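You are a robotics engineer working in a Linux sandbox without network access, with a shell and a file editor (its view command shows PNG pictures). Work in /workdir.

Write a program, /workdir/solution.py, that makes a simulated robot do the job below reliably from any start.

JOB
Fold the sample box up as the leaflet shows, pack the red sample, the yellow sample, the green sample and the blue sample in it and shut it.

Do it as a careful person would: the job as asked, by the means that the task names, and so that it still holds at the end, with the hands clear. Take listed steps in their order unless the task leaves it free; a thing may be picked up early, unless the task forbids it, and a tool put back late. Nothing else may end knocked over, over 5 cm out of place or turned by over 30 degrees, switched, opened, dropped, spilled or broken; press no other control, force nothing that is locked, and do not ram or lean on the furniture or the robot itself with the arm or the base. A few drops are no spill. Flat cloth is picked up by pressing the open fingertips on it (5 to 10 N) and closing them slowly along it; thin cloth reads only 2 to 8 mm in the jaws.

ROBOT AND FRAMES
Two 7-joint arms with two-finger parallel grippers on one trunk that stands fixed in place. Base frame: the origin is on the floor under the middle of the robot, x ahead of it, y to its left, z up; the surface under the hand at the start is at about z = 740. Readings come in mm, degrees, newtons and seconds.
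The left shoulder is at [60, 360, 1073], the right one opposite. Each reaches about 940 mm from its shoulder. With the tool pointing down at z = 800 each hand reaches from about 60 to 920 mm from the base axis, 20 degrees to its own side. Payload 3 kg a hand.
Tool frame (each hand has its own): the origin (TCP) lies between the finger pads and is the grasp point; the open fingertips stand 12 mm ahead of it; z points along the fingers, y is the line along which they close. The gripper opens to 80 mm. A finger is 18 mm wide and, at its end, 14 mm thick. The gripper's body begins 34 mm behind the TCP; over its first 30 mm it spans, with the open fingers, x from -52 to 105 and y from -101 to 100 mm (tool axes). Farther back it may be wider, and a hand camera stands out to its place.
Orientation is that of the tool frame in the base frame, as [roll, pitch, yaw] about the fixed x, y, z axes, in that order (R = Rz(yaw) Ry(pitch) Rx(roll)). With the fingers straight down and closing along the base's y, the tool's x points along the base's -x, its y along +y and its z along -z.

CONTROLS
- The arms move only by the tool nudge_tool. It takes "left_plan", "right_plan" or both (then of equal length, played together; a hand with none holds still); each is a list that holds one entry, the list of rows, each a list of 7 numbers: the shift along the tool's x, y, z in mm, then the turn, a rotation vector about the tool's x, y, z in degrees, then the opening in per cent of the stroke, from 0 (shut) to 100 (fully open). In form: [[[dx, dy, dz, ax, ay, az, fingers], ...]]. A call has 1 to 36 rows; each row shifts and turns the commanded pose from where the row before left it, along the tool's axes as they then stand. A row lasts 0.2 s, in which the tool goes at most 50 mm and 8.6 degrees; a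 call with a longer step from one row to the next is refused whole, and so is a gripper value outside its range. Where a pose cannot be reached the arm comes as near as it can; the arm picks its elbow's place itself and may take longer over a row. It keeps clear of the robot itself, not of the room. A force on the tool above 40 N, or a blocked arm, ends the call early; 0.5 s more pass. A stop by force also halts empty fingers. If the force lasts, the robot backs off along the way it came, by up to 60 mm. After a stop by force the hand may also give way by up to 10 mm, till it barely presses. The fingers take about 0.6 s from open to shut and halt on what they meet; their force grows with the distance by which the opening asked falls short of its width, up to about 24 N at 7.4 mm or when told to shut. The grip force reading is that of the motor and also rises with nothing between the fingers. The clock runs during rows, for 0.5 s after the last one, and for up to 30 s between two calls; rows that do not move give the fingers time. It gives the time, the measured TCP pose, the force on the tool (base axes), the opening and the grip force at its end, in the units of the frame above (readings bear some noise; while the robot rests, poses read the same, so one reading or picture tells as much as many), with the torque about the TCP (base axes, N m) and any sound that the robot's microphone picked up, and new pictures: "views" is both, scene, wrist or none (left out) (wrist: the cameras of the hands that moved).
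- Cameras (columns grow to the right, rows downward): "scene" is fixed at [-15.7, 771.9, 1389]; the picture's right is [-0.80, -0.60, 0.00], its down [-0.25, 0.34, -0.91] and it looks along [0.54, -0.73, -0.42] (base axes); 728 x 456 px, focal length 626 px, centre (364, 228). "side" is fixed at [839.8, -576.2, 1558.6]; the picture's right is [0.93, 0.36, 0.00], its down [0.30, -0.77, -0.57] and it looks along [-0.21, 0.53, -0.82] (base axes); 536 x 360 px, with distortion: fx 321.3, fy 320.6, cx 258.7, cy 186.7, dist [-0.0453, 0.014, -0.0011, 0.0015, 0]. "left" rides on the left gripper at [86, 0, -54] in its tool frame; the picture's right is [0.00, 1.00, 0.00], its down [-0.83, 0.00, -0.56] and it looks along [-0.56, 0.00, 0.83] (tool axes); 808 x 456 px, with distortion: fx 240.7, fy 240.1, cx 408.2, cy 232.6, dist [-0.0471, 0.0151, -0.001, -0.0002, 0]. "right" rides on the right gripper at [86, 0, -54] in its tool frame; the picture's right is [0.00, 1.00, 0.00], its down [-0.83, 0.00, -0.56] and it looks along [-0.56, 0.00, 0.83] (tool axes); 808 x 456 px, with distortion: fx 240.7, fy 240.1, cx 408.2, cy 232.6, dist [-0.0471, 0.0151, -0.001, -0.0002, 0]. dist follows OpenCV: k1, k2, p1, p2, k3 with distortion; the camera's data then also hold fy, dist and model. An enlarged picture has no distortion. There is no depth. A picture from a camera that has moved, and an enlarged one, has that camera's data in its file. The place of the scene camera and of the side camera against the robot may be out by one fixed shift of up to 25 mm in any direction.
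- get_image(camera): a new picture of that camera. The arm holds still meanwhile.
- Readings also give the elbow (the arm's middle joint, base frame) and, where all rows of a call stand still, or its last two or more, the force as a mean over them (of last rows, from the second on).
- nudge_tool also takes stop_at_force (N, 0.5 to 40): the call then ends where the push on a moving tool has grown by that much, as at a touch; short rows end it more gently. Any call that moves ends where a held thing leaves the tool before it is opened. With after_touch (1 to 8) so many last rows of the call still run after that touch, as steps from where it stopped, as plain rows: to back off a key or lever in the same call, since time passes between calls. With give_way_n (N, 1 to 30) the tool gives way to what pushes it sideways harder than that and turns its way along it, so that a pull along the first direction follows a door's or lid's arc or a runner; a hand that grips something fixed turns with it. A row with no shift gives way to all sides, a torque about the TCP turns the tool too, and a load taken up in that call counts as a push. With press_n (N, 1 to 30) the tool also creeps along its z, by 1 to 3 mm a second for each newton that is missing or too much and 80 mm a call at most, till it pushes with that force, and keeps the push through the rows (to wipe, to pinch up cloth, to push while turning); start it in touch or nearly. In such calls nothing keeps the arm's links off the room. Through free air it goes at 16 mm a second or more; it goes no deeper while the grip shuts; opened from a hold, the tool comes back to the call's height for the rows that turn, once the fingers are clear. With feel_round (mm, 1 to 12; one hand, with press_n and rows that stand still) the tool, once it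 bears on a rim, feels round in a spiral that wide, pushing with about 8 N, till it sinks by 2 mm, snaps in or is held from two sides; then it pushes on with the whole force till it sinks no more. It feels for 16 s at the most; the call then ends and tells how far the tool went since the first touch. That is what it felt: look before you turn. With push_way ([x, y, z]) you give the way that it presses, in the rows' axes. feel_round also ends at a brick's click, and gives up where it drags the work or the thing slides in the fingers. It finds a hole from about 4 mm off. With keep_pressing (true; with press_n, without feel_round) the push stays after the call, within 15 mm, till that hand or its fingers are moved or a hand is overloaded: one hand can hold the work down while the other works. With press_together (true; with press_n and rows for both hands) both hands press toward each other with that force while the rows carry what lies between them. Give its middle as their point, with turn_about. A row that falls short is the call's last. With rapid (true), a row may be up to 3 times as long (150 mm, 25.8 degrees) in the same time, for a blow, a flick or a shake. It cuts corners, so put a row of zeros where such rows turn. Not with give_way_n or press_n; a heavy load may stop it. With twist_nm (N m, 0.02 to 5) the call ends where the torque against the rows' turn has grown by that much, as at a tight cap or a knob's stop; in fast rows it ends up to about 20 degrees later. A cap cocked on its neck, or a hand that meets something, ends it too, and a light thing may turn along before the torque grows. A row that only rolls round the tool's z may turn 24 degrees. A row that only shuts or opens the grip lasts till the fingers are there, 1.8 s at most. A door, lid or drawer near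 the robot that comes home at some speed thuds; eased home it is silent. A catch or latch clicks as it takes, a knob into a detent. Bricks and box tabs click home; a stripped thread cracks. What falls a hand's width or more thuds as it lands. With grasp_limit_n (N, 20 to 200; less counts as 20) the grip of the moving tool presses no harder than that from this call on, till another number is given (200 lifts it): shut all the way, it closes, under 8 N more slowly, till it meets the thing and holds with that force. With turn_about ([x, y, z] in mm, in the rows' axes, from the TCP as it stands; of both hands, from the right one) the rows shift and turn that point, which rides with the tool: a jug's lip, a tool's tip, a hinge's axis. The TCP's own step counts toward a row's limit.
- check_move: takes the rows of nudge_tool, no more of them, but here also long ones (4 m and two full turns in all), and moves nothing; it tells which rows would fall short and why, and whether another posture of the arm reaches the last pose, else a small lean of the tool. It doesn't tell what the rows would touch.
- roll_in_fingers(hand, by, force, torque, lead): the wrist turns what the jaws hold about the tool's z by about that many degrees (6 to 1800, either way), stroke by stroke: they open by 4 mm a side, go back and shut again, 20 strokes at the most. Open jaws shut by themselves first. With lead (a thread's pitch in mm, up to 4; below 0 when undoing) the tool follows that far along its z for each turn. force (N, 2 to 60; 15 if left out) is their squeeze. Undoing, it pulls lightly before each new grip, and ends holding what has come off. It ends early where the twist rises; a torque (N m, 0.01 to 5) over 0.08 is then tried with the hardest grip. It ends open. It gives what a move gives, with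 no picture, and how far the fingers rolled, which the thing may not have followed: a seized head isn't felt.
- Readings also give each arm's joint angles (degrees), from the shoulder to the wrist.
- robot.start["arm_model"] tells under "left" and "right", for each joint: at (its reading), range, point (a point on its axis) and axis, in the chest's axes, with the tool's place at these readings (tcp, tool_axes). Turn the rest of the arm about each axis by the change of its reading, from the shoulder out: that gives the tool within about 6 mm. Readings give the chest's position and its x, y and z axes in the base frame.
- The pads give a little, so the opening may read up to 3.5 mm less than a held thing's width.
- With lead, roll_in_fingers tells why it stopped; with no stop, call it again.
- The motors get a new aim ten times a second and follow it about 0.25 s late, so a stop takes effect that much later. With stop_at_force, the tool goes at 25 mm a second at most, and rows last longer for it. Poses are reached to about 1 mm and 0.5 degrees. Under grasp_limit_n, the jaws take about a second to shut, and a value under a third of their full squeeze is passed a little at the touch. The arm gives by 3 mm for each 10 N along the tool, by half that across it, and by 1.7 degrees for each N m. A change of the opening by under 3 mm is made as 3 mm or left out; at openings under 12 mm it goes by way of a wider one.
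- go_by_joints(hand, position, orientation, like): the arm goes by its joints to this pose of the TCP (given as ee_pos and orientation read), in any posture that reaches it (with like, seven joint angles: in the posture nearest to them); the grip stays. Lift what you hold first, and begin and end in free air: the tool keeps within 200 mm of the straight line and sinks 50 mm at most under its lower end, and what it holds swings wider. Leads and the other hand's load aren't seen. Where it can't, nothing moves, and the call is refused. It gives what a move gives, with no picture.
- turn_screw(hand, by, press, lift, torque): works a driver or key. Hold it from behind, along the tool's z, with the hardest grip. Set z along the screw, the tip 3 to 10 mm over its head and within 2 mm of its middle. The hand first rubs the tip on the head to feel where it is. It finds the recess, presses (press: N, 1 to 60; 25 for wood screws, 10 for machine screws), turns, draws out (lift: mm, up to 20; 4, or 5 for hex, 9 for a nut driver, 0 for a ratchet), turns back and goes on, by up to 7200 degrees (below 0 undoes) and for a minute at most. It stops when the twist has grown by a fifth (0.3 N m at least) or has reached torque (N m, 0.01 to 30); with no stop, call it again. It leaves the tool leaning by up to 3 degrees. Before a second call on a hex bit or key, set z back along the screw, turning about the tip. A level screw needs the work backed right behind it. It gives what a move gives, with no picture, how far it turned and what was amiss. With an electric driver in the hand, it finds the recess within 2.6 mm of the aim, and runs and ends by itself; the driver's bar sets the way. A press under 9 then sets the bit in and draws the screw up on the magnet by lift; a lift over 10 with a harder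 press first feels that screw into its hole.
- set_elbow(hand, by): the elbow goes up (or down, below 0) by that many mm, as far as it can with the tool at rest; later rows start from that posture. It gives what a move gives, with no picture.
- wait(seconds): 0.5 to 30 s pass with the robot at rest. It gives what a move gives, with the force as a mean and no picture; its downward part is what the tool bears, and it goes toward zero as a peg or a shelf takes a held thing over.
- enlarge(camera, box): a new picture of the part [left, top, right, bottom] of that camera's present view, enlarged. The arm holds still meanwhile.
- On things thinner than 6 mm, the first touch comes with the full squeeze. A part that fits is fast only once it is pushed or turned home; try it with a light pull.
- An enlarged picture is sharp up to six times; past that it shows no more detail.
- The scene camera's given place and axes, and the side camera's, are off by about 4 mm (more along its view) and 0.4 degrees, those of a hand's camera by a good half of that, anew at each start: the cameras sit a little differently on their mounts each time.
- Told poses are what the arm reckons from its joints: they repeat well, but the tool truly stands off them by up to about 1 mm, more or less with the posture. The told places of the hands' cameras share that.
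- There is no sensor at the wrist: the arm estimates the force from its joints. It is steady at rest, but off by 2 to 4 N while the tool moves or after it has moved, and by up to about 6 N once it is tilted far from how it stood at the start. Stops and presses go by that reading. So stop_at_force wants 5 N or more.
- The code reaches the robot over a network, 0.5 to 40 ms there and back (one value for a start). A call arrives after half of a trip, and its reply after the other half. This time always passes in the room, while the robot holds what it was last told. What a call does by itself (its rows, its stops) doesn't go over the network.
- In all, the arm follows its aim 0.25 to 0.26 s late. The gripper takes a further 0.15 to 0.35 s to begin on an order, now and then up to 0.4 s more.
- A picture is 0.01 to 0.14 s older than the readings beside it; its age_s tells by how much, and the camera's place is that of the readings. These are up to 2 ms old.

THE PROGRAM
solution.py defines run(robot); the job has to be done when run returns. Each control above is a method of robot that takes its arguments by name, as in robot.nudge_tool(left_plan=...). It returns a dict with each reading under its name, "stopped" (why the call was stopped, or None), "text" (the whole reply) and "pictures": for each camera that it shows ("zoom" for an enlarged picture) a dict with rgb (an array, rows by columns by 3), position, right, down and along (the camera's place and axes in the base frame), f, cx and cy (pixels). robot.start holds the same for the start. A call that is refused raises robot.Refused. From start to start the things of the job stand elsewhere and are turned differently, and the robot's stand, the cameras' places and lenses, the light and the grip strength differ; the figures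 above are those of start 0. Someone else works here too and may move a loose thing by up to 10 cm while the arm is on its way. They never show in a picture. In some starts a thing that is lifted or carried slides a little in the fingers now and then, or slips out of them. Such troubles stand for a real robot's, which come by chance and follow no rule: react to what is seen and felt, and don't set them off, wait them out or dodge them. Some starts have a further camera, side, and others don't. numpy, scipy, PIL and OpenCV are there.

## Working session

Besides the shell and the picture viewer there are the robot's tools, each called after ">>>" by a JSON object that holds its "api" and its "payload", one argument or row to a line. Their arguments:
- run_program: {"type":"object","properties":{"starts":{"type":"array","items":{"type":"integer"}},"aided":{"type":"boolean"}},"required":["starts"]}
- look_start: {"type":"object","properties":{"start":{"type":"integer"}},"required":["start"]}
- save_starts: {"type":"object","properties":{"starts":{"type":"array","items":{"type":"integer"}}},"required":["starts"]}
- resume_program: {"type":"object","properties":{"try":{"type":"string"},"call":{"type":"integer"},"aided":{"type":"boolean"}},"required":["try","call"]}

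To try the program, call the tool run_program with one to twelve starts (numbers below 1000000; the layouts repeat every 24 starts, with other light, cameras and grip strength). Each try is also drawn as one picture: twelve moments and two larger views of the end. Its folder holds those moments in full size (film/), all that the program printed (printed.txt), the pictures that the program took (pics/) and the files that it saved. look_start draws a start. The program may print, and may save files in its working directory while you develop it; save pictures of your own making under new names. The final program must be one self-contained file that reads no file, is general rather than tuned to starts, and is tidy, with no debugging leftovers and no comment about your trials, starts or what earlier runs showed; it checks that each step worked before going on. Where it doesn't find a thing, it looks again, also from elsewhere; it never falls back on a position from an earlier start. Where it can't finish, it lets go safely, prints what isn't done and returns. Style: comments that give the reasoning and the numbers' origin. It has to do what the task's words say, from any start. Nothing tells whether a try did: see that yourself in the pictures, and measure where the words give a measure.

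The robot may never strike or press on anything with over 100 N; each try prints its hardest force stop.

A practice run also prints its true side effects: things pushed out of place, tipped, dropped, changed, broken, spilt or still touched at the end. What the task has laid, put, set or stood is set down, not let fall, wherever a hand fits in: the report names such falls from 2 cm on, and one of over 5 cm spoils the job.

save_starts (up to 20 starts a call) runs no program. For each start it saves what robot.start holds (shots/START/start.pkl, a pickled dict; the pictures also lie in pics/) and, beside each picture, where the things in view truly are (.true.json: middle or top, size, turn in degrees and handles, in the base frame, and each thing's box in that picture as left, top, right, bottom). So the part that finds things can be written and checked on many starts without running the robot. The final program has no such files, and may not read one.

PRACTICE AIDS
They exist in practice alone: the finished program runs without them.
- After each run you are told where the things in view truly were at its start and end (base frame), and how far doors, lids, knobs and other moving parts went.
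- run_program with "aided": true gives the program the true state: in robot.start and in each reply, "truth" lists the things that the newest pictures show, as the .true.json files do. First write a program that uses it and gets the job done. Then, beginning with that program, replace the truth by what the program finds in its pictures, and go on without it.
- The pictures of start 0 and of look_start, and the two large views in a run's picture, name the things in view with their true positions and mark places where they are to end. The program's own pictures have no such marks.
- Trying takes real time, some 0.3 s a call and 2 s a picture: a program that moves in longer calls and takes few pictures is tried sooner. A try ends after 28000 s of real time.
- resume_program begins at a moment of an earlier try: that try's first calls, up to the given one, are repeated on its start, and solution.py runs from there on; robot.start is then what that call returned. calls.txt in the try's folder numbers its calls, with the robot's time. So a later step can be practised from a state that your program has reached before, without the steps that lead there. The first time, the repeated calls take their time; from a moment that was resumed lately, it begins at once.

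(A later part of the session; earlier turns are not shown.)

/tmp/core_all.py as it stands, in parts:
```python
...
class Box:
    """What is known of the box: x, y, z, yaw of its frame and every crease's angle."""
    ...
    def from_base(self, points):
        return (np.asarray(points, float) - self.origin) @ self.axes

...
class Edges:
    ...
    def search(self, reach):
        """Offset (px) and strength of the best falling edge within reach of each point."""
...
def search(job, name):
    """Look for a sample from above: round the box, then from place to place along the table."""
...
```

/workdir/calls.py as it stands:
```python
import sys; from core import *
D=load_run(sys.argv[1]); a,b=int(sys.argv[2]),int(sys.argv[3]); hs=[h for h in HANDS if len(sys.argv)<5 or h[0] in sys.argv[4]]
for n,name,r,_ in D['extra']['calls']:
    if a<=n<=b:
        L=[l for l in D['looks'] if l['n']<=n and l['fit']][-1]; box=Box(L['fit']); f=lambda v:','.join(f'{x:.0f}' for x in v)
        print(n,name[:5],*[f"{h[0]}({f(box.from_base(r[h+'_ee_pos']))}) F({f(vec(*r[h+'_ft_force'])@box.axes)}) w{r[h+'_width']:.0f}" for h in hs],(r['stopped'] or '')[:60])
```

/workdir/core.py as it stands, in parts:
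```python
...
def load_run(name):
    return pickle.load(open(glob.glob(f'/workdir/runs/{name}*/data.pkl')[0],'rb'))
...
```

```bash
cd /workdir; cat src/72*; cat src/70*
```

```text
# ---------------------------------------------------------------------------
# Moving the samples
# ---------------------------------------------------------------------------

class Job:
    """All that is known of the table and the samples."""

    def __init__(self, robot):
        self.rig = Rig(robot)
        self.table = self.work = None
        self.samples = {}

    def others(self, name):
        return [sample for other, sample in self.samples.items() if other != name]

    def clearance(self, without=None):
        """The open lid may be brushed: a crease springs back from 12 degrees."""
        box = self.rig.box
        return Clearance(self.table, box.changed({"back": max(0, box["back"] - 10)}), self.others(without))

    def corners(self, name):
        """A sample's corners in the box frame."""
        return self.rig.box.from_base(self.samples[name].faces().reshape(-1, 3))

    def is_inside(self, name):
        """Within the walls, and low enough for the lid."""
        return np.all(np.abs(self.corners(name)) < (HALF_U + 3, HALF_V, WALL))

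    def is_packed(self, name):
        return self.is_inside(name) and not overstep(self.corners(name)).any()

    def box_is_empty(self):
        return not any(self.is_inside(name) for name in HUES)

    def see(self, name, views, near=None):
        """Update a sample from these views. Returns whether it was found."""
        def plausible(foot):
            """On the job's own table, short of the tray of pots at its right end."""
            return (self.table.holds(foot, -25) and foot[1] > self.table.right_end + 30
                    and (near is None or np.linalg.norm((foot - near)[:2]) < 140))

        found = find_sample(name, views, self.rig.box, self.table.level, plausible)
        if found:
            self.samples[name] = found
        return found is not None


def stand_aside(rig, hand):
    """Out of the other hand's way, wherever on the table that works."""
    side = 1 if hand == "left" else -1
    rig.rise(hand, HIGH + 50)
    rig.hover(hand, rig.local(vec(440, side * 470, rig.box["z"] + HIGH + 50), DOWN), 0)
    rig.unwind(hand)


def search(job, name):
    """Look for a sample from above: round the box, then from place to place along the table."""
    rig, table = job.rig, job.table
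    places = [(rig.box["x"] - 20, rig.box["y"] + 150, yaw) for yaw in (0, -90)]
    places += [(table.edge + x, table.left_end + y, yaw) for x, y, yaw in
               ((40, -90, 0), (40, -300, 0), (130, -200, 60), (130, -200, -60), (40, -500, 0))]
    views = []
    for x, y, yaw in places:
        hand = "right" if y < 50 else "left"
        stand_aside(rig, OTHER[hand])
        rig.hover(hand, rig.local(vec(x, y, table.level + 300), tool(yaw), 80), 300, hold=1)
        views = [rig.view(hand)] + views[:1]
        if len(views) > 1 and (job.see(name, views) or job.see(name, views[:1])):
            return
    raise Trouble(f"the {name} sample is not to be seen")


def travel_height(hand, start, end, clearance, least):
    """The lowest height at which the hand, and a sample under it, miss everything on their way."""
    count = rows_needed(hand, start, end, 15, 10)
    for height in np.arange(least, 330, 20):
        ends = [(vec(*pose[0][:2], clearance.level + height), *pose[1:]) for pose in (start, end)]
        if all(clearance.passes(hand, *pose) for pose in between(hand, *ends, count)):
            return height
    return 330


def come_above(job, name, hand, grasp, opening):
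    """Stand over a sample and see it from close by. Returns whether it still lies as planned for."""
    rig, planned = job.rig, job.samples[name]
    position, axes = grasp.before(planned)
    stand_aside(rig, OTHER[hand])
    height = travel_height(hand, rig.aim[hand], (position, axes, opening), job.clearance(), 150)
    rig.hover(hand, rig.local(position, axes, 80), height)
    views = []
    for above in (130, 65):
        rig.go(hand, rig.local(position + above * Z, axes, 80), step=25, hold=1)
        views.insert(0, rig.view(hand))
    if not (job.see(name, views, planned.foot) or job.see(name, views[:1], planned.foot)):
        rig.rise(hand, height)
        search(job, name)
        return False
    # A sample looks alike from either end; keep the end that the plan counts on.
    seen = job.samples[name]
    seen = job.samples[name] = seen.reversed() if abs(wrap(seen.yaw - planned.yaw)) > 90 else seen
    return np.linalg.norm(seen.foot - planned.foot) < 10 and seen.axes[:, 0] @ planned.axes[:, 0] > cos_sin(15)[0]


def bring(rig, hand, pose, clearance):
    """Carry the sample to this pose of the tool and lower it till it bears. Returns whether it is down."""
    width = rig.width(hand)
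    height = travel_height(hand, (*rig.aim[hand][:2], width), (*pose, width), clearance, 40)
    position, axes, _ = waypoint = rig.local(*pose)
    rig.rise(hand, height, step=10, carrying=True)
    rig.hover(hand, waypoint, height, step=25, turn=6, hold=1, carrying=True)
    if np.all(np.abs(position[:2]) < (HALF_U, HALF_V)):
        glance(rig, [hand])
    if rig.width(hand) < SAMPLE_WIDTH - 9:
        raise Slipped("the jaws are empty")
    rig.go(hand, (vec(*position[:2], min(height, position[2] + RIM + 10)), axes, None), step=10, carrying=True)
    rig.sync(hand)
    rig.go(hand, (position - 8 * Z, axes, None), step=4, stop_at_force=6, carrying=True)
    # Having slid in the fingers, it may touch a little early; on a wall or a neighbour, by 25 mm or more.
    return rig.at(hand)[2] < position[2] + 18


def carry(job, name, plan):
    """Take a sample and set it down at the plan's target, or else where it was. Returns whether it got there."""
    rig, (hand, grasp, opening, target) = job.rig, plan
    if not come_above(job, name, hand, grasp, opening):
        return False
    sample, clearance = job.samples[name], job.clearance(name)
    position, axes, _ = waypoint = rig.local(*grasp.before(sample), opening)
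    rig.go(hand, (position + 55 * Z, axes, opening), hold=3)
    if rig.go(hand, waypoint, step=5, stop_at_force=10):
        raise Trouble("the fingers do not get down round it")
    rig.grip(hand, 0)
    width = rig.width(hand)
    if not -9 < width - grasp.size < 10 + abs(grasp.askew) / 2:
        raise Trouble("it is not in the jaws")
    for place in (target, sample):
        if bring(rig, hand, grasp.held(place), clearance):
            break
    rig.grip(hand, min(80, rig.width(hand) + 8))
    rig.rise(hand, 110, step=12)
    job.samples[name] = place
    rig.grip(hand, 80)
    if not job.see(name, [rig.view(hand)], place.foot):
        search(job, name)
    return place is target


def move_sample(job, name, plan):
    """Carry a sample; if that goes wrong, find out where it is now. Returns whether it went well."""
    try:
        return carry(job, name, plan)
    except Trouble as trouble:
        print(f"moving the {name} sample: {trouble}")
    let_go(job.rig, carrier=plan[0])
    job.rig.grip(plan[0], 80)
    if not job.see(name, [job.rig.view(plan[0])]):
        search(job, name)
    return False


def feasible(job, name, plans):
    """The first plan whose poses the arm itself says it reaches, or None."""
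    rig, sample = job.rig, job.samples[name]
    for plan in plans[:8]:
        hand, grasp, opening, target = plan
        stand_aside(rig, OTHER[hand])
        route = [rig.local(position + above * Z, axes, opening)
                 for position, axes in (grasp.before(sample), grasp.held(target)) for above in (110, 0, 110)]
        if rig.reaches(hand, route):
            return plan
    return None


def clear_the_way(job):
    """Set aside the samples that lie where the blank or the fingers will come. Returns whether any did."""
    tight, busy = (busy_area(job.rig.box, job.work, margin) for margin in (8, 16))
    for tries in range(10):
        names = [name for name, sample in job.samples.items() if in_the_way(sample, tight)]
        if not names:
            return tries > 0
        for name in sorted(names, key=lambda name: -job.samples[name].foot[1]):
            plan = feasible(job, name, plan_to_park(job.samples[name], job.table, job.clearance(name), busy))
            if plan:
                move_sample(job, name, plan)
                break
    raise Trouble("a sample stays in the way")


def follow_samples(job, views):
    """Note the samples that have moved. From over the box, a place is good to a twelfth of its distance."""
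    for name, known in list(job.samples.items()):
        doubt = np.linalg.norm(known.foot - job.rig.box.origin) / 12
        if job.see(name, views, known.foot) and np.linalg.norm(job.samples[name].foot - known.foot) < doubt:
            job.samples[name] = known


def make_way(job, name):
    """For a sample that cannot go straight into the box: put it somewhere better, or else its neighbour."""
    box, foot = job.rig.box, job.samples[name].foot
    busy = np.zeros(GRID.shape[:2], bool)
    busy[cells(box.to_base(lattice(range(-115, 116, 2), range(-300, 96, 2), [0])))] = True
    distance = {other: np.linalg.norm(sample.foot - foot) for other, sample in job.samples.items()}
    for other in sorted(distance, key=distance.get):
        if distance[other] < 130 and not job.is_inside(other):
            plan = feasible(job, other, plan_to_park(job.samples[other], job.table, job.clearance(other), busy))
            if plan:
                move_sample(job, other, plan)
                return
            busy |= np.linalg.norm(GRID - foot[:2], axis=2) < 150
    search(job, name)


def draw_in(job, name):
    """Drag a sample that lies too near a wall for the jaws away from it, by the fingertips on its back."""
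    rig, corners, clearance = job.rig, job.corners(name), job.clearance(name)
    inward = -np.sign(overstep(corners))
    top = vec(*corners.mean(0)[:2], corners[:, 2].max() + TIP) + 3 * inward
    ways = [(clearance.cost(hand, rig.box.to_base(top), rig.box.axes @ tool(yaw), 0), hand, yaw)
            for hand in HANDS for yaw in range(0, 360, 90)]
    _, hand, yaw = min((way for way in ways if way[0] is not None), default=(0, "right", 90))
    stand_aside(rig, OTHER[hand])
    come_over(rig, hand, (top, tool(yaw), 0), HIGH)
    try:
        rig.descend(hand, (top + Z, tool(yaw), 0))
        rig.go(hand, STAY, hold=6, press_n=6, keep_pressing=True)
        rig.shift(hand, 8 * inward - overstep(corners), step=2, press_n=6)
    except Trouble as trouble:
        print(f"drawing the {name} sample off the wall: {trouble}")
    rig.rise(hand, 110, step=12)


def pack(job, name):
    """Put a sample into the box. One that falls in is taken again and set down, if the fingers get at it."""
    rig, settled = job.rig, True
    for _ in range(10):
        if settled and job.is_packed(name):
            return
        place = free_place(name, rig.box, job.others(name))
        plan = feasible(job, name, plan_into_box(job.samples[name], place, job.clearance(name)))
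        if plan:
            settled = move_sample(job, name, plan)
        elif job.is_packed(name):
            return
        elif job.is_inside(name):
            draw_in(job, name)
        else:
            make_way(job, name)
            continue
        follow_samples(job, inspect(rig, LEANING, HIGH))
    if not job.is_inside(name):
        raise Trouble(f"packing the {name} sample")
# ---------------------------------------------------------------------------
# Looking
# ---------------------------------------------------------------------------

PLACE = {"x": 4, "y": 4, "yaw": 2}


def borne_out(box, views, which=ALL_RIMS, share=0.6, least=25):
    """A right fit finds over nine edge points in ten, a wrong place under half."""
    found, expected = support(box, views, which)
    return expected >= least and found > share * expected


def fit_box(expected, views, scans):
    """The box as these views show it, or None. scans maps doubtful creases to their ranges."""
    certain = ALL_RIMS[~rims_carried_by(scans)]
    free = {**PLACE, **{name: 3 for name in expected.state if name in PANELS}, **dict.fromkeys(scans, 8)}
    # Where it should be; else searched for as a whole; else by the parts whose shape is sure.
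    for search_by in [None, ALL_RIMS] + [certain] * bool(scans):
        box = expected if search_by is None else relocate(expected, views, 120, 120, 40, search_by)
        box = refine(box, views, PLACE, which=certain)
        fit = refine(box, views, free, (8, 5, 3, 2) if scans else (4, 3, 2))
        if not all(borne_out(fit, views, ALL_RIMS[rims_carried_by([name])], 0.93, 8) for name in scans):
            others = [refine(other, views, free, (4, 3, 2)) for other in scan_creases(box, views, scans)]
            # What was expected has a start of five points.
            fit = max([fit] + others, key=lambda trial: merit(trial, views) + 5 * (trial is fit))
        if borne_out(fit, views, share=0.6 if search_by is None else 0.75):
            return fit
    return None


def glance(rig, hands, scans=None):
    """Bring the box up to date from where the hands are. Returns how far it moved, or None."""
    views = [rig.view(hand) for hand in hands]
    box = fit_box(rig.box, views, scans or {})
    if box is None:
        return None
    marks = [(0, -150, 0), (0, 150, 0)]
    moved = np.linalg.norm(box.to_base(marks) - rig.box.to_base(marks), axis=1).max()
    # Part of the box, seen from close by, can match at a wrong place: a shift has to be plain.
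    if moved > 5 and not borne_out(box, views, share=0.85):
        return None
    rig.box = box
    return moved


def stand_clear(rig, hand):
    """Up and to the hand's own side, over nothing that stands tall."""
    if hand == "left" and rig.at("right")[1] > 100:  # it has reached across for a sample
        stand_clear(rig, "right")
    side = 1 if hand == "left" else -1
    rig.rise(hand, 150)
    place = vec(520, rig.box["y"] + 30 + side * 300, rig.box["z"] + 260)
    rig.hover(hand, rig.local(place, DOWN), 0)
    rig.unwind(hand)


def inspect(rig, scans=None, height=190):
    """Look the whole box over with the right hand's camera, from more sides if need be."""
    stand_clear(rig, "left")
    views = []
    for yaw in (0, 90, 180, 45):
        rig.hover("right", (vec(-20, -50, height), tool(yaw), 80), height, hold=1)
        rig.unwind("right")
        views.insert(0, rig.view("right"))
        box = fit_box(rig.box, views[:2], scans or {}) if len(views) > 1 else None
        if box:
            rig.box = box
            return views
    raise Trouble("the box is not to be seen")


def come_over(rig, hand, waypoint, height=110):
    """Stand over a waypoint and look once more, since the box may have been moved meanwhile."""
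    for _ in range(3):
        rig.hover(hand, waypoint, height, hold=1)
        moved = glance(rig, [hand])
        if moved is None or moved < 5:
            return


def hold_down(rig, hand, u, v, axes, opening=80, newtons=27, top=CARD, height=110):
    """Pin the card with the fingertips, and stay so: the arm is a spring."""
    touch = vec(u, v, top) - tip_drop(axes)
    come_over(rig, hand, (touch, axes, opening), height)
    rig.elbow_out(hand)
    rig.descend(hand, (touch + 2 * Z, axes, opening))
    unloaded = rig.force(hand)[2]
    rig.go(hand, (touch - 0.8 * newtons / STIFFNESS * Z, None, None), step=3, hold=2)
    if abs(rig.at(hand)[2] - touch[2]) > 4:
        raise Trouble(f"the {hand} hand does not find the card where it should be")
    missing = newtons - (rig.force(hand)[2] - min(unloaded, 0))
    rig.shift(hand, -np.clip(missing / STIFFNESS, 0, 6) * Z, step=2, hold=1)


def feel_height(rig, hand, u, v, axes):
    """How much higher than reckoned the flat card lies, by a touch."""
    come_over(rig, hand, (vec(u, v, 40), axes, 80), 90)
    rig.go(hand, (vec(u, v, 40), None, None), step=25)
    if not rig.go(hand, (vec(u, v, -10), None, None), step=3, stop_at_force=7):
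        raise Trouble("no table under the box")
    rig.shift(hand, -4 * Z, step=2, hold=1)
    error = rig.at(hand)[2] - TIP - CARD
    rig.rise(hand, 90)
    return error


def calibrate(rig, hand, position, yaws):
    """Views of the flat blank with the wrist turned, which part the camera's errors from its place."""
    views = []
    for yaw in yaws:
        rig.hover(hand, (position, tool(yaw), 80), position[2], hold=1)
        views.append(rig.view(hand))
    return views


def fit_camera(rig, hand, views):
    """Fit a hand's camera and the blank together; None if they do not agree in every view."""
    box = refine(rig.box, views, {"x": 10, "y": 10, "yaw": 3}, (12, 8, 5, 3, 2), [rig.mount[hand]])
    if all(borne_out(box, [view]) for view in views):
        return box
    rig.mount[hand][:] = 0
    return None


def find_blank(rig):
    """Find the flat blank, which lies in front of the right arm with its lid to the right."""
    for x, y in ((560, -300), (560, -150), (620, -420)):
        rig.go_both({"left": [rig.local(vec(560, y + 450, 1050), DOWN, 80)],
                     "right": [rig.local(vec(x, y, 1050), DOWN, 80)]}, hold=1)
        views = [rig.view("right"), rig.view("left")]
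        guess = Box({"x": x + 120, "y": y + 150, "z": rig.box["z"], "yaw": 0})
        box = relocate(guess, views[:1], 150, 280, 45)
        found, expected = support(box, views[:1], reach=5.0)
        if found > 0.6 * expected > 60:
            rig.box = box
            # Shut, the fingers hide other parts of the table than open.
            rig.go_both({hand: [(None, None, 0)] for hand in HANDS}, hold=4)
            return views + [rig.view(hand) for hand in HANDS]
    raise Trouble("the flat box is not to be seen")


def survey(rig):
    """Find the blank, the table's height and both cameras' errors. Returns the views from above."""
    rig.box = Box({"z": 740.0})  # the height given for the table, until it has been touched
    for _ in range(3):
        overview = find_blank(rig)
        stand_clear(rig, "left")
        views = calibrate(rig, "right", vec(-20, -50, 180), (0, 180, 90))
        box = fit_camera(rig, "right", views)
        if box is None:
            continue
        rig.box = box
        rig.box = box.changed({"z": box["z"] + feel_height(rig, "right", 0, 0, tool(90))})
        rig.box = fit_camera(rig, "right", views) or rig.box
        stand_clear(rig, "right")
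        box = fit_camera(rig, "left", calibrate(rig, "left", vec(-70, 150, 180), (0, -180, -90)))
        if box is not None and np.linalg.norm(rig.box.origin - box.origin) < 7:
            rig.mount["left"][6:] += (rig.box.origin - box.origin)[:2]
            return overview
    raise Trouble("the cameras' pictures of the flat box do not agree")
```

```bash
cd /workdir; grep -v '^\s*$' runs/089_start107/printed.txt | grep -n -A22 "pack\['red" | cut -c1-200; cat src/65*
```

```text
64:>> #551 pack['red'] t=1216 real=1649
65-   right cost0 askew0 aside0 lean0 open50 (600,187)->(659,-174,1)
66-   off [-0.7  0.5 14.6] 0 tilt 0 BW45 |620,-151,0 y1 t0
67-#579 look2 ok 412/447 20s d(0.4,0.4,-0.4) NS85/90 BW46/45 LID1/1 FWG100/96
68->> #579 pack['yellow'] t=1272 real=1730
69-   left cost1 askew0 aside0 lean10 open50 (818,144)->(658,-129,181)
70-   off [-3.1 -2.8 14.6] 0 tilt 0 BW45 |620,-151,0 y1 t0
71-#607 look2 ok 413/451 11s d(0.3,0.2,-0.5) NS85/90 BW46/45 LID1/1 FWG100/96
72->> #607 pack['green'] t=1339 real=1811
73-   left cost6 askew-10 aside0 lean32 open60 (913,157)->(742,12,270)
74-   off [ 1.  -8.  14.6] 2 tilt 0  |620,-151,0 y1 t0
75-   right cost0 askew0 aside0 lean0 open50 (743,7)->(583,-174,181)
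76-   off [-0.5  0.2 14.6] 0 tilt 0 BW45 |620,-151,0 y1 t0
77-  #656 unwind right [-32.  14.  50.] -> [-4. 10. 21.] 
78-#657 look2 ok 414/448 16s d(0.4,0.5,-0.4) NS85/90 BW46/45 LID1/1 FWG101/96
79->> #657 pack['blue'] t=1443 real=1936
80-   left cost5 askew40 aside0 lean0 open60 (763,210)->(667,117,0)
81-   off [12.  -1.  14.6] 1 tilt 0  |620,-151,0 y1 t0
82-   left cost0 askew0 aside0 lean0 open50 (677,117)->(582,-130,1)
83-   off [ 96.8 244.9  11.6] 0 tilt 0  |620,-151,0 y1 t0
84-#710 look2 ok 410/445 11s d(0.4,0.2,-0.4) NS85/90 BW46/45 LID1/1 FWG100/96
85-  #713 unwind right [-37. -25.  21.] -> [-18. -23.   2.] 
86-   left cost0 askew0 aside0 lean0 open50 (678,116)->(582,-130,1)
# ---------------------------------------------------------------------------
# Planning how a sample is taken and where it is put
# ---------------------------------------------------------------------------

# Two rows of two. The 19 mm between the rows take a finger opened by 3 mm, and the
# rows keep clear of the inner wall (v = 64) and of the back ears.
SLOTS = {"red": (38, -23), "yellow": (38, 21), "green": (-38, -23), "blue": (-38, 21)}
LAST_RESORT = 25  # a cost above that of the most awkward grasp
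WING_REACH = (595, 620)  # the box's x between which the right hand gets at both wings


class Grasp:
    """A way to take a sample, given in the sample's frame.

    The hand may lean about its closing line (pitch) or a little across it (roll), grip
    off the middle, or come askew or aside, so that the closing jaws bring the sample into line.
    """

    def __init__(self, endwise, flipped, pitch, roll, offset, askew, aside):
        yaw = 90 * endwise + 180 * flipped
        self.axes = rot(Z, yaw) @ rot(Y, pitch) @ rot(X, roll) @ DOWN
        # The walls are straight up to 20 mm; an end is solid only at the arch above them.
        self.point = vec(0, offset, 24) if endwise else vec(offset, 0, 20)
        self.endwise, self.askew, self.aside = endwise, askew, aside
        self.size = SAMPLE_LENGTH if endwise else SAMPLE_WIDTH
        self.openings = (80,) if endwise or aside else (60,) if askew else (50, 38)
        # Only a plain grip with the palm nearly level fits into the box.
        self.packs = not (endwise or roll or offset or askew or aside) and abs(pitch) <= 10
        self.cost = (abs(pitch) + abs(askew)) / 10 + (abs(roll) + abs(aside)) / 5 + abs(offset) / 20 + 6 * endwise

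    def held(self, sample):
        """The tool's pose with the sample in its jaws. Upside down, its arch lies low."""
        lower = 7 * (self.endwise and abs(wrap(sample.roll)) > 135)
        return sample.to_base(self.point - lower * Z), sample.axes @ self.axes

    def before(self, sample):
        position, axes = self.held(sample)
        axes = rot(Z, self.askew) @ axes
        return position + self.aside * axes[:, 1] * (1, 1, 0), axes

    def fits(self):
        """Whether the palm and the open fingers miss the sample itself."""
        palm = lattice([-24, 0, 24], [-12, 0, 12], [-34]) @ self.axes.T + self.point
        position, axes = self.before(Sample((0, 0, 0), 0))
        pads = lattice([-9, 0, 9], [-0.5, 0.5], [-10, 0, TIP]) * (1, self.openings[0], 1) @ axes.T + position
        return (np.all((palm[:, 2] > SAMPLE_HEIGHT + 3) | (np.abs(palm[:, 0]) > SAMPLE_LENGTH / 2 + 3))
                and np.all(np.max(np.abs(pads[:, :2]) - (SAMPLE_LENGTH / 2, SAMPLE_WIDTH / 2), 1) > 3))


def make_grasps():
    pitches, rolls = range(-40, 41, 10), [-10, 0, 10]
    ways = np.vstack([
        lattice([0], [0, 1], pitches, rolls, [-18, 0, 18], range(-40, 41, 20), [0]),
        lattice([1], [0, 1], pitches, rolls, [-6, 0, 6], [0], [0]),
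        # The arm reaches furthest with the hand leaning by 45 degrees, and by a sample's very end.
        lattice([0], [0, 1], [-46, -39, -32, 32, 39, 46], [-6, 0, 6], [-30, 30], range(-60, 61, 10),
                range(-24, 25, 12))])
    return sorted((g for g in (Grasp(*way) for way in ways) if g.fits()), key=lambda g: g.cost)


GRASPS = make_grasps()
HAND_POINTS = np.vstack([
    lattice(np.linspace(-24, 24, 5), np.linspace(-100, 100, 21), [-34]),             # palm
    lattice([-32, 32], np.linspace(-102, 102, 9), [-55, -95]),                       # body
    lattice([-52], [-17, 0, 17], [-46, -80]),                                        # its plug
    lattice([74, 97], [-15, 0, 15], [-47]), lattice([112], [-15, 0, 15], [-68]),     # camera
    [(48 * c, 48 * s, z) for c, s in map(cos_sin, range(0, 360, 45)) for z in (-120, -170, -230)]])
BALL = 62 * np.array([(c * r, s * r, z) for c, s in map(cos_sin, range(0, 360, 45))
                      for r, z in ((1, 0), (0.7, -0.7))])


def finger_points(opening):
    """The outer faces of the fingers, which flare from 18 mm above the tip."""
    profile = [(1, TIP), (7, TIP), (FINGER, TIP), (19, -14), (25, -22)]
    return np.array([(x, s * (opening / 2 + y), z) for y, z in profile for s in (-1, 1) for x in (-9, 0, 9)])


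def wrist_centre(hand, position, axes):
    """From the arm model: 207 mm behind the TCP and 88 mm aside, toward the shoulder."""
    flange = position - 207 * axes[:, 2]
    toward = SHOULDER[hand] + 200 * Z - flange
    return flange + 88 * unit(toward - axes[:, 2] * (toward @ axes[:, 2]))


def arm_points(hand, position, axes, opening):
    wrist = wrist_centre(hand, position, axes)
    forearm = wrist + 130 * unit(SHOULDER[hand] + 200 * Z - wrist)
    return np.vstack([np.vstack([HAND_POINTS, finger_points(opening)]) @ axes.T + position,
                      wrist + BALL, forearm + BALL])


def stretch(hand, position, axes):
    """How far the wrist is from the shoulder; 715 mm with the arm straight."""
    return np.linalg.norm(wrist_centre(hand, position, axes) - SHOULDER[hand])


def within_reach(hand, position, axes):
    if not 320 < stretch(hand, position, axes) < 707:
        return False
    bearing = np.degrees(np.arctan2(*(position - SHOULDER[hand])[1::-1]))
    last_joint = lean_and_yaw(hand, axes)[1] - YAW_MIDDLE[hand] - bearing + (-22 if hand == "left" else 22)
    return abs(last_joint) < 140


class Clearance:
    """Heights of all that a hand must miss, widened by a bare, a tight and a roomy margin."""

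    def __init__(self, table, box, samples):
        self.level = table.level
        loose = np.zeros(GRID.shape[:2], np.float32)
        for solid, axes, origin, _ in box.solids():
            low, high = solid.outline.min(0), solid.outline.max(0)
            points = lattice(np.arange(low[0], high[0] + 1, 3), np.arange(low[1], high[1] + 1, 3), [0])
            points = points[solid.holds(points)] @ axes.T + origin
            np.maximum.at(loose, cells(points), points[:, 2] + CARD / 2 - self.level)
        for sample in samples:
            points = sample.to_base(lattice(np.linspace(-35, 35, 25), np.linspace(-11, 11, 9), [SAMPLE_HEIGHT]))
            np.maximum.at(loose, cells(points), points[:, 2] - self.level)
        fixed = table.heights.astype(np.float32)
        self.bare, self.tight, self.roomy = (np.maximum(cv2.dilate(loose, disc(near)), cv2.dilate(fixed, disc(far)))
                                             for near, far in ((4, 0), (4, 8), (12, 24)))

    def above(self, heights, points, gap):
        return np.all(points[:, 2] - self.level > heights[cells(points)] + gap)

    def cost(self, hand, position, axes, opening):
        """0 with room and reach to spare, more if either is tight, None if the arm cannot stand there."""
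        if not within_reach(hand, position, axes):
            return None
        points = arm_points(hand, position, axes, opening)
        if not self.above(self.bare, points, 2):
            return None
        return (LAST_RESORT * (not self.above(self.tight, points, 2)) + 3 * (not self.above(self.roomy, points, 2))
                + 4 * (stretch(hand, position, axes) > 698))

    def passes(self, hand, position, axes, opening):
        """Whether the arm, and a sample that may hang in its jaws, go by with room to spare."""
        load = lattice(np.linspace(-40, 40, 9), np.linspace(-40, 40, 9), [-30]) + position
        return self.above(self.tight, np.vstack([arm_points(hand, position, axes, opening), load]), 10)


def holds_on(sample, clearance, grasps=GRASPS, enough=10):
    """The plainest ways to take a sample: (cost, hand, grasp, opening)."""
    ways = []
    for grasp in grasps:
        if len(ways) >= enough and grasp.cost > ways[enough - 1][0]:
            break
        for hand in HANDS:
            costs = [(clearance.cost(hand, *grasp.before(sample), opening), opening) for opening in grasp.openings]
            costs = [(cost + 0.5 * (opening < 50), opening) for cost, opening in costs if cost is not None]
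            if costs:
                cost, opening = min(costs)
                ways.append((cost + grasp.cost, hand, grasp, opening))
        ways.sort(key=lambda way: way[0])
    return ways[:enough]


def overstep(points):
    """How far these points of the box frame reach into the way of the wings (u) and the flap (v).

    The wings' ends come in to u = 81, the flap's to v = 56; a sample is seen to within 2 mm.
    """
    beyond = points - np.clip(points, (-79, -np.inf, -np.inf), (79, 54, np.inf))
    return beyond.max(0) + beyond.min(0)


def free_place(name, box, others):
    """The place in the box, nearest to a slot, where a sample and the fingers miss the others."""
    needs = np.vstack([lattice(np.linspace(-36, 36, 13), [-12, 0, 12], [0]),
                       lattice([-9, 0, 9], [-28, -20, 20, 28], [0])])

    def detour(place):
        return min(np.linalg.norm(place[:2] - slot) + 10 * (own != name) for own, slot in SLOTS.items()) + place[2]

    for u, v, yaw in sorted(lattice(range(-62, 63, 4), range(-47, 38, 4), [0, 90]), key=detour):
        place = Sample(box.to_base((u, v, CARD)), box["yaw"] + yaw)
        points = place.to_base(needs)
        inside = np.all(np.abs(box.from_base(points)[:, :2]) < (84, 60))
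        if inside and not overstep(box.from_base(place.faces()).reshape(-1, 3)).any():
            if not any(other.covers(points) for other in others):
                return place
    raise Trouble(f"no room in the box for the {name} sample")


def plan_into_box(sample, place, clearance):
    """Plans (hand, grasp, opening, target) that take a sample straight to its place."""
    plans = []
    for cost, hand, grasp, opening in holds_on(sample, clearance, [g for g in GRASPS if g.packs]):
        for target in (Sample(place.foot, place.yaw + turn, 0, sample.roll) for turn in (0, 180)):
            if cost < LAST_RESORT and within_reach(hand, *grasp.held(target)):
                turn = np.diff([lean_and_yaw(hand, grasp.held(s)[1])[1] for s in (sample, target)])[0]
                plans.append((cost + abs(turn) / 180, (hand, grasp, opening, target)))
    return [plan for _, plan in sorted(plans, key=lambda p: p[0])]


def plan_to_park(sample, table, clearance, busy):
    """Plans that set a sample down outside the busy area, best where the right hand can pack it."""
    ways = holds_on(sample, clearance)
    free = ~busy & (clearance.roomy < CARD / 2)
    upright = [grasp for grasp in GRASPS if grasp.cost == 0]
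    footprint = lattice(np.linspace(-36, 36, 7), [-12, 0, 12], [0])
    spots = []
    for x, y, yaw in lattice(np.arange(table.edge + 25, table.edge + 420, 15),
                             np.arange(table.left_end - 25, table.left_end - 420, -15), range(0, 180, 30)):
        spot = Sample((x, y, table.level), yaw)
        corners = spot.to_base(footprint)
        if ways and free[cells(corners)].all() and all(table.holds(c, 12) for c in corners[[0, 2, -3, -1]]):
            again = [cost + 4 * (hand == "left") for hand in HANDS for grasp in upright
                     for cost in [clearance.cost(hand, *grasp.held(spot), 50)] if cost is not None]
            spots.append((min(again, default=7) + np.linalg.norm(spot.foot - sample.foot) / 150, spot))
    plans = []
    for spot_cost, spot in sorted(spots, key=lambda s: s[0]):
        for cost, hand, grasp, opening in ways:
            for target in (Sample(spot.foot, spot.yaw + turn, 0, sample.roll) for turn in (0, 180)):
                room = clearance.cost(hand, *grasp.held(target), opening)
                if room is not None and room < LAST_RESORT:
                    plans.append((cost + spot_cost + room, (hand, grasp, opening, target)))
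        if len(plans) > 60:
            break
    return [plan for _, plan in sorted(plans, key=lambda p: p[0])]


def busy_area(start, work, margin=8):
    """Cells that the blank sweeps on its way to the work place, or fingers visit there."""
    blank = lattice(np.arange(-140, 141, 3), np.arange(-290, 173, 3), [0])
    blank = blank[in_blank(blank)]
    busy = np.zeros(GRID.shape[:2], bool)
    for f in np.linspace(0, 1, 12):
        busy[cells(start.changed({k: start[k] + f * (work[k] - start[k]) for k in "xy"}).to_base(blank))] = True
        busy[cells(work.changed({"yaw": f * start["yaw"]}).to_base(blank))] = True
    u, v, _ = np.moveaxis(work.from_base(np.dstack([GRID, GRID[..., 0]])), -1, 0)
    busy |= (np.abs(u) < 260) & (v < -30)    # the sides' and wings' work
    busy |= (np.abs(u) < 140) & (v < 125)    # the ears'
    busy |= (np.abs(u) < 12) & (v < 206)     # the inner wall's
    return ndimage.binary_dilation(busy, disc(margin))


def in_the_way(sample, busy):
    return busy[cells(sample.to_base(lattice(np.linspace(-36, 36, 7), [-12, 12], [0])))].any()


def choose_work_place(table, box, samples):
    """Where to fold the tray: square to the robot, in reach of both arms and with room all round.

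    Card that overhangs the table's edge can kick back hard when it is pinned, so the walls
    lie wholly on the table, as far as the left arm reaches: upright, 778 mm from its
    shoulder to the inner wall. The hands stand out 260 mm past the middle at the front wall
    and the fingers 330 mm at the lid. Within that, as few samples as may be should need moving.
    """
    high = min(table.left_end - 260, -150)
    low = min(high, max(table.right_end + 330, -215))

    def place(y):
        furthest = SHOULDER["left"][0] + np.sqrt(778 ** 2 - (SHOULDER["left"][1] - y - 50) ** 2)
        return box.changed({"x": max(min(table.edge + 95, furthest), WING_REACH[0]), "y": y, "yaw": 0.0})

    def bother(work):
        busy = busy_area(box, work)
        return sum(in_the_way(sample, busy) for sample in samples) + abs(work["y"] + 170) / 200

    return min(map(place, np.linspace(low, high, 5)), key=bother)
```

```bash
cd /workdir; cat > /tmp/j.py <<'E'
import sys; sys.path.insert(0,'/workdir')
from core import *
import re,glob
for run in sorted(glob.glob('runs/089_start*')):
    run=run[5:]
    txt=open(f'runs/{run}/printed.txt').read()
    m=re.search(r'>> #(\d+) shut_lid',txt)
    if not m: continue
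    n0=int(m.group(1))
    D=load_run(run)
    C={n:(name,r) for n,name,r,_ in D['extra']['calls']}
    # find the tuck call: n0+14
    for n in (n0+14,):
        name,r=C[n]
        L=[l for l in D['looks'] if l['n']<=n and l['fit']][-1]; box=Box(L['fit'])
        f=lambda v:','.join(f'{x:.0f}' for x in v)
        print(run,n,f"box({box['x']:.0f},{box['y']:.0f})",'l',f(box.from_base(r['left_ee_pos'])),'J',f(r['left_joint angles']),'el',f(r['left_elbow']),'| r',f(box.from_base(r['right_ee_pos'])),'J',f(r['right_joint angles']),'el',f(r['right_elbow']))
E
python3 /tmp/j.py; cat guard.py | head -50
```

```text
089_start100 986 box(620,-149) l 1,75,62 J 16,47,22,99,14,24,-72 el 325,251,1230 | r 0,10,94 J -10,32,28,120,33,27,-105 el 293,-361,1302
089_start101 737 box(620,-174) l -1,76,62 J 18,49,23,96,10,24,-68 el 327,242,1221 | r -0,10,93 J -10,31,26,121,35,29,-109 el 288,-364,1306
089_start104 678 box(599,-184) l 4,71,62 J 16,50,26,97,5,22,-63 el 328,245,1220 | r 0,10,94 J -18,30,34,126,32,27,-108 el 281,-386,1312
089_start106 673 box(599,-196) l -2,73,62 J 12,52,31,97,-7,22,-54 el 338,258,1210 | r 1,11,93 J -18,29,32,126,34,27,-110 el 278,-385,1315
089_start107 858 box(620,-151) l 0,91,68 J -90,-92,97,97,117,87,-99 el 144,45,1052 | r 0,11,94 J -9,32,27,119,34,29,-106 el 293,-358,1302
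089_start108 679 box(601,-223) l 2,74,61 J 19,54,26,91,-0,25,-57 el 331,229,1201 | r 0,9,96 J -23,29,33,127,32,29,-111 el 273,-401,1317
089_start109 704 box(621,-226) l 3,73,61 J 13,60,34,85,-15,28,-48 el 350,248,1173 | r 1,10,95 J -2,28,12,121,44,36,-119 el 279,-351,1315
089_start112 745 box(599,-167) l -0,72,63 J 22,46,19,100,18,23,-73 el 312,232,1237 | r 1,10,95 J -2,27,19,124,44,30,-115 el 275,-340,1318
089_start113 664 box(621,-152) l 0,86,67 J -129,-46,162,96,59,38,-98 el 256,157,1237 | r 0,10,95 J -16,34,34,120,27,27,-102 el 297,-379,1297
089_start115 680 box(619,-175) l -2,70,62 J 10,53,31,95,-7,24,-56 el 343,266,1207 | r 1,10,93 J -9,30,25,121,36,30,-110 el 288,-361,1307
089_start116 737 box(599,-228) l -1,75,60 J 16,55,30,91,-6,24,-53 el 337,238,1196 | r 1,10,94 J 14,25,-4,124,55,39,-125 el 262,-316,1326
import sys; sys.path.insert(0,'/workdir')
from armfk import *
def parts(h,r):
    P,A_,t,R=fk(h,r[h+'_joint angles']); w=P[4]; z=R[:,2]; f=unit(P[3]-w); s=1 if h=='right' else -1
    return (w+s*85*A_[5],w+s*75*A_[5]+130*f),[(w,t-207*z),(t-110*z,t-260*z),(t-65*z-70*R[:,1],t-65*z+70*R[:,1])],np.linalg.norm(w-SHOULDER[h])
def gd(r):
    a,b=parts('left',r),parts('right',r)
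    return min([segd(*a[0],*b[0])+8]+[segd(*x[0],*s)-(10 if i==2 else 0) for x,y in((a,b),(b,a)) for i,s in enumerate(y[1])]),a[2],b[2]
n=sys.argv[1] if len(sys.argv)>1 else sorted(glob.glob('/workdir/runs/*'))[-1].split('/')[-1][:3]
for d in sorted(glob.glob(f'/workdir/runs/{n}*/data.pkl')):
    D=pickle.load(open(d,'rb')); P=sorted(D['points']); C=D['extra']['calls']; out=[]
    for a,b in zip(P,P[1:]+[9999]):
        c=[(gd(r),r) for n_,_,r,_ in C if a<n_<=b]
        if not c: continue
        g=np.array([x[0] for x in c]); s=''
        if g[:,0].min()<125: s+=f' guard{g[:,0].min():.0f}'
        for i,h in ((1,'L'),(2,'R')):
            if g[:,i].max()>700: s+=f' {h}far{g[:,i].max():.0f}'
            if g[:,i].min()<310: s+=f' {h}near{g[:,i].min():.0f}'
        for h in HANDS:
            q=np.array([r[h+'_joint angles'] for _,r in c]); R=np.array(MODEL[h]['range']); m=np.minimum(q-R[:,0],R[:,1]-q).min(0)
            for j in np.where(m<6)[0]: s+=f' {h[0]}J{j+1}:{m[j]:.0f}'
        f=max(np.linalg.norm(r[h+'_ft_force']) for _,r in c for h in HANDS)
        if f>30: s+=f' F{f:.0f}'
        if s: out.append(f"{D['points'][a][0]}{s}")
    print(d.split('/')[-2],'; '.join(out))
```

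```bash
cd /workdir; python3 calls.py 089_start113 650 778 | cut -c1-200 | head -120
```

```text
651 nudge l(-96,331,261) F(0,-0,1) w80 r(-1,-241,230) F(2,3,2) w0 
652 nudge l(1,72,111) F(-1,-1,0) w80 r(-1,-241,230) F(2,2,1) w0 
654 nudge l(0,72,80) F(-0,-1,2) w80 r(-1,-241,230) F(1,2,1) w0 
655 nudge l(0,73,64) F(-1,-1,2) w80 r(-1,-241,230) F(1,2,1) w0 
656 nudge l(0,72,64) F(-5,1,19) w80 r(-1,-241,230) F(1,2,1) w0 
657 nudge l(0,72,64) F(-6,1,21) w80 r(-1,-241,230) F(1,2,2) w0 
658 nudge l(0,72,64) F(-6,1,21) w80 r(-1,-237,94) F(3,1,2) w0 
659 nudge l(1,72,64) F(-5,1,21) w80 r(-0,2,110) F(1,-1,2) w0 
660 nudge l(1,73,66) F(0,-1,1) w80 r(0,2,110) F(1,0,3) w0 
661 nudge l(0,113,67) F(-1,-3,2) w80 r(0,2,110) F(2,0,3) w0 
662 nudge l(1,108,69) F(0,-1,1) w80 r(0,2,110) F(2,1,3) w0 
663 nudge l(1,108,70) F(0,-0,2) w80 r(0,10,94) F(2,1,3) w0 
664 nudge l(0,86,67) F(0,1,1) w80 r(0,10,95) F(3,1,4) w0 
665 nudge l(1,89,64) F(2,4,-4) w80 r(1,10,91) F(-3,-3,14) w0 
666 nudge l(2,93,61) F(3,12,-9) w80 r(2,9,86) F(-4,-11,23) w0 
667 nudge l(-0,104,38) F(-0,-1,2) w80 r(-0,15,78) F(2,1,3) w0 
668 nudge l(-0,104,38) F(-1,-1,2) w80 r(0,-159,124) F(2,2,3) w0 
669 nudge l(-0,104,151) F(0,-1,-1) w80 r(0,-159,237) F(2,1,1) w0 
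670 nudge l(0,164,151) F(0,-2,2) w80 r(0,-220,237) F(2,2,1) w0 
671 nudge l(0,164,150) F(0,-2,2) w80 r(0,-219,237) F(2,1,1) w0 
672 nudge l(-97,331,261) F(1,-1,1) w80 r(1,-219,237) F(2,2,1) w0 
673 nudge l(-98,330,261) F(-0,-0,1) w80 r(-20,-50,230) F(2,-1,1) w80 
675 nudge l(-97,330,261) F(-0,-0,1) w80 r(-19,-50,230) F(1,2,0) w80 
676 go_by l(-97,330,261) F(-1,-1,0) w80 r(-19,-50,230) F(1,0,1) w80 
678 nudge l(-97,332,261) F(-1,-0,1) w80 r(0,-160,234) F(2,1,1) w0 
679 nudge l(-1,73,111) F(-2,-1,1) w80 r(-0,-160,233) F(2,1,1) w0 
681 nudge l(-0,73,80) F(-0,0,1) w80 r(-0,-159,233) F(2,1,1) w0 
682 nudge l(-1,72,64) F(-0,-1,3) w80 r(-0,-160,233) F(2,1,1) w0 
683 nudge l(-1,71,64) F(-5,0,18) w80 r(-0,-160,234) F(2,1,1) w0 
684 nudge l(-1,71,63) F(-6,1,20) w80 r(-0,-160,234) F(2,1,1) w0 
685 nudge l(-1,71,63) F(-5,1,20) w80 r(-0,-154,138) F(1,0,1) w0 
686 nudge l(-1,71,63) F(-5,0,20) w80 r(0,2,110) F(1,1,2) w0 
687 nudge l(-0,72,67) F(-1,-1,1) w80 r(1,2,110) F(2,1,2) w0 
688 nudge l(-1,113,67) F(-0,-3,2) w80 r(1,2,110) F(2,0,1) w0 
689 nudge l(-0,107,69) F(-0,-1,1) w80 r(1,2,110) F(2,0,2) w0 
690 nudge l(-0,107,69) F(-0,-1,1) w80 r(1,10,94) F(2,-0,3) w0 
691 nudge l(-0,91,72) F(1,3,0) w80 r(1,9,94) F(3,-2,4) w0 
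692 nudge l(-0,94,70) F(0,7,-2) w80 r(2,10,91) F(-0,-6,12) w0 
693 nudge l(-0,91,72) F(0,3,1) w80 r(0,14,78) F(1,-1,3) w0 
694 nudge l(-1,121,82) F(-0,-2,1) w80 r(1,15,77) F(1,1,2) w0 
695 nudge l(-1,180,141) F(0,-1,1) w80 r(1,15,77) F(1,1,2) w0 
696 nudge l(-1,180,141) F(0,-1,1) w80 r(1,16,70) F(2,1,2) w0 
697 nudge l(-1,180,141) F(0,-0,1) w80 r(1,17,65) F(-0,1,9) w0 
698 nudge l(-1,180,141) F(0,-1,1) w80 r(0,16,64) F(-3,0,17) w0 
699 wait l(-1,180,141) F(0,-1,1) w80 r(1,16,63) F(-2,-1,15) w0 
700 nudge l(-1,180,141) F(0,-1,1) w80 r(1,15,78) F(3,1,1) w0 
701 nudge l(-1,180,141) F(-0,-1,1) w80 r(1,-35,158) F(2,0,1) w0 
702 nudge l(-1,180,150) F(1,-1,-0) w80 r(1,-35,157) F(3,0,1) w0 
703 nudge l(-96,331,261) F(1,-1,2) w80 r(1,-35,158) F(1,0,1) w0 
704 go_by l(-96,331,261) F(0,-1,2) w80 r(1,-35,158) F(2,1,2) w0 
705 nudge l(-96,331,261) F(0,-1,2) w80 r(-19,-51,230) F(2,0,1) w80 
707 nudge l(-96,331,261) F(0,-1,2) w80 r(-19,-51,229) F(2,-0,1) w80 
709 nudge l(-99,338,261) F(0,-1,0) w80 r(-0,-143,232) F(2,-0,2) w0 
710 nudge l(0,74,109) F(-1,-2,1) w80 r(0,-143,232) F(2,1,1) w0 
712 set_e l(0,73,109) F(-1,-1,0) w80 r(-0,-143,232) F(1,0,1) w0 
713 nudge l(-0,73,79) F(-2,-1,1) w80 r(-0,-143,232) F(1,0,1) w0 
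714 nudge l(-0,72,64) F(-1,-2,2) w80 r(0,-143,232) F(1,0,1) w0 
715 nudge l(-1,71,63) F(-5,-1,19) w80 r(-0,-143,232) F(1,0,1) w0 
716 nudge l(-1,71,63) F(-5,-1,19) w80 r(-0,-143,232) F(1,0,1) w0 
717 nudge l(-0,71,63) F(-5,-1,19) w80 r(0,-138,137) F(2,1,2) w0 
718 nudge l(0,72,57) F(0,-3,7) w80 r(0,2,110) F(1,-0,3) w0 
719 nudge l(-1,72,66) F(-0,-1,-1) w80 r(-0,2,110) F(1,-1,2) w0 
720 nudge l(-0,112,67) F(0,-2,0) w80 r(-0,2,110) F(1,-1,2) w0 
721 nudge l(-0,108,68) F(-0,-0,1) w80 r(-0,2,110) F(1,-0,2) w0 
722 nudge l(-1,108,68) F(1,0,1) w80 r(0,10,96) F(1,1,6) w0 
723 nudge l(0,68,61) F(-0,4,2) w80 r(0,9,95) F(-0,-2,3) w0 
724 nudge l(-1,66,61) F(-2,0,4) w80 r(-0,12,86) F(1,1,2) w0 
725 nudge l(-0,67,61) F(-1,-0,3) w80 r(0,14,80) F(-0,-0,8) w0 
726 nudge l(-1,97,70) F(-0,-2,1) w80 r(-0,15,78) F(1,0,3) w0 
727 nudge l(-1,157,130) F(1,-1,-0) w80 r(-0,15,78) F(1,0,2) w0 
728 nudge l(-1,157,130) F(0,-1,-0) w80 r(0,16,70) F(2,1,3) w0 
729 nudge l(-1,157,130) F(0,-1,-0) w80 r(0,16,64) F(2,1,3) w0 
730 nudge l(-1,157,130) F(1,-1,-0) w80 r(0,16,62) F(1,0,9) w0 
731 nudge l(-1,157,130) F(0,-1,-0) w80 r(0,16,58) F(0,1,12) w0 
732 wait l(-1,157,130) F(0,-1,-0) w80 r(0,16,58) F(1,1,11) w0 
733 nudge l(-1,157,130) F(0,-1,0) w80 r(0,14,79) F(3,-0,1) w0 
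734 nudge l(-1,156,130) F(-0,-1,-0) w80 r(-0,-36,159) F(3,-0,1) w0 
735 nudge l(-1,157,148) F(-1,-1,0) w80 r(0,-36,158) F(3,0,1) w0 
736 nudge l(-101,330,259) F(0,0,2) w80 r(-0,-36,158) F(2,0,1) w0 
737 nudge l(-101,330,259) F(0,-1,2) w80 r(-20,-52,230) F(1,-0,1) w80 
739 nudge l(-101,330,259) F(0,-1,2) w80 r(-20,-52,230) F(1,-1,1) w80 
741 nudge l(-106,317,258) F(0,-0,1) w80 r(1,-141,230) F(2,1,1) w0 
742 nudge l(-0,72,110) F(-1,-1,1) w80 r(1,-142,230) F(2,0,1) w0 
744 set_e l(-0,72,109) F(-1,-1,0) w80 r(1,-142,230) F(2,1,0) w0 
745 nudge l(-1,72,79) F(-0,-1,0) w80 r(1,-142,230) F(2,1,0) w0 
746 nudge l(-1,72,64) F(-1,-1,3) w80 r(1,-142,230) F(2,1,0) w0 
747 nudge l(1,72,63) F(-0,-2,17) w80 r(0,-142,230) F(2,1,0) w0 
748 nudge l(1,72,63) F(-0,-1,19) w80 r(0,-142,230) F(2,1,0) w0 
749 nudge l(2,72,63) F(-1,-1,19) w80 r(-0,-136,134) F(2,1,2) w0 
750 nudge l(-0,72,54) F(-0,-1,2) w80 r(1,2,110) F(1,-2,7) w0 
751 nudge l(-0,72,66) F(-0,-1,-1) w80 r(1,2,110) F(2,-2,6) w0 
752 nudge l(-1,112,66) F(-1,-3,0) w80 r(1,2,110) F(2,-2,6) w0 
753 nudge l(0,107,69) F(0,-0,1) w80 r(0,2,108) F(2,-0,2) w0 
754 nudge l(0,108,69) F(0,-1,1) w80 r(2,8,97) F(4,-2,7) w0 
755 nudge l(0,69,61) F(-0,2,2) w80 r(1,9,93) F(4,-3,3) w0 
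756 nudge l(-0,68,61) F(0,0,2) w80 r(1,12,85) F(3,-0,2) w0 
757 nudge l(0,70,61) F(-1,3,1) w80 r(1,13,77) F(3,-4,3) w0 
758 nudge l(-0,97,71) F(0,-2,0) w80 r(0,15,76) F(3,0,1) w0 
759 nudge l(-0,157,130) F(-1,-1,0) w80 r(0,15,76) F(2,0,1) w0 
760 nudge l(-0,157,131) F(-1,-1,0) w80 r(1,16,69) F(1,1,2) w0 
761 nudge l(-0,157,131) F(-1,-1,0) w80 r(1,16,62) F(2,0,1) w0 
762 nudge l(-0,157,131) F(-1,-1,0) w80 r(0,17,58) F(2,0,1) w0 
763 nudge l(-0,157,131) F(-1,-1,0) w80 r(0,16,53) F(2,0,2) w0 
764 wait l(-0,157,131) F(-1,-1,0) w80 r(0,16,53) F(2,0,2) w0 
765 nudge l(-0,157,131) F(-1,-1,0) w80 r(-0,14,77) F(2,1,0) w0 
766 nudge l(-0,157,131) F(-1,-1,0) w80 r(1,-36,158) F(3,-1,1) w0 
767 nudge l(-1,157,150) F(0,-1,0) w80 r(1,-35,158) F(2,-0,1) w0 
768 nudge l(-105,329,260) F(2,-2,2) w80 r(1,-35,158) F(3,-0,1) w0 
769 nudge l(-105,329,260) F(1,-2,1) w80 r(-19,-50,230) F(2,0,1) w80 
771 nudge l(-105,329,260) F(1,-2,1) w80 r(-19,-50,229) F(1,-0,1) w80 
773 nudge l(-105,329,260) F(1,-2,1) w80 r(-19,-50,229) F(2,-1,0) w80 
775 nudge l(-105,329,260) F(1,-2,1) w80 r(-19,-51,229) F(1,-1,1) w80 
777 nudge l(-105,330,290) F(-0,-0,1) w80 r(-20,-50,260) F(1,1,-0) w80 
778 nudge l(-106,390,290) F(-1,-2,1) w80 r(-20,-110,260) F(1,0,0) w80 
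```

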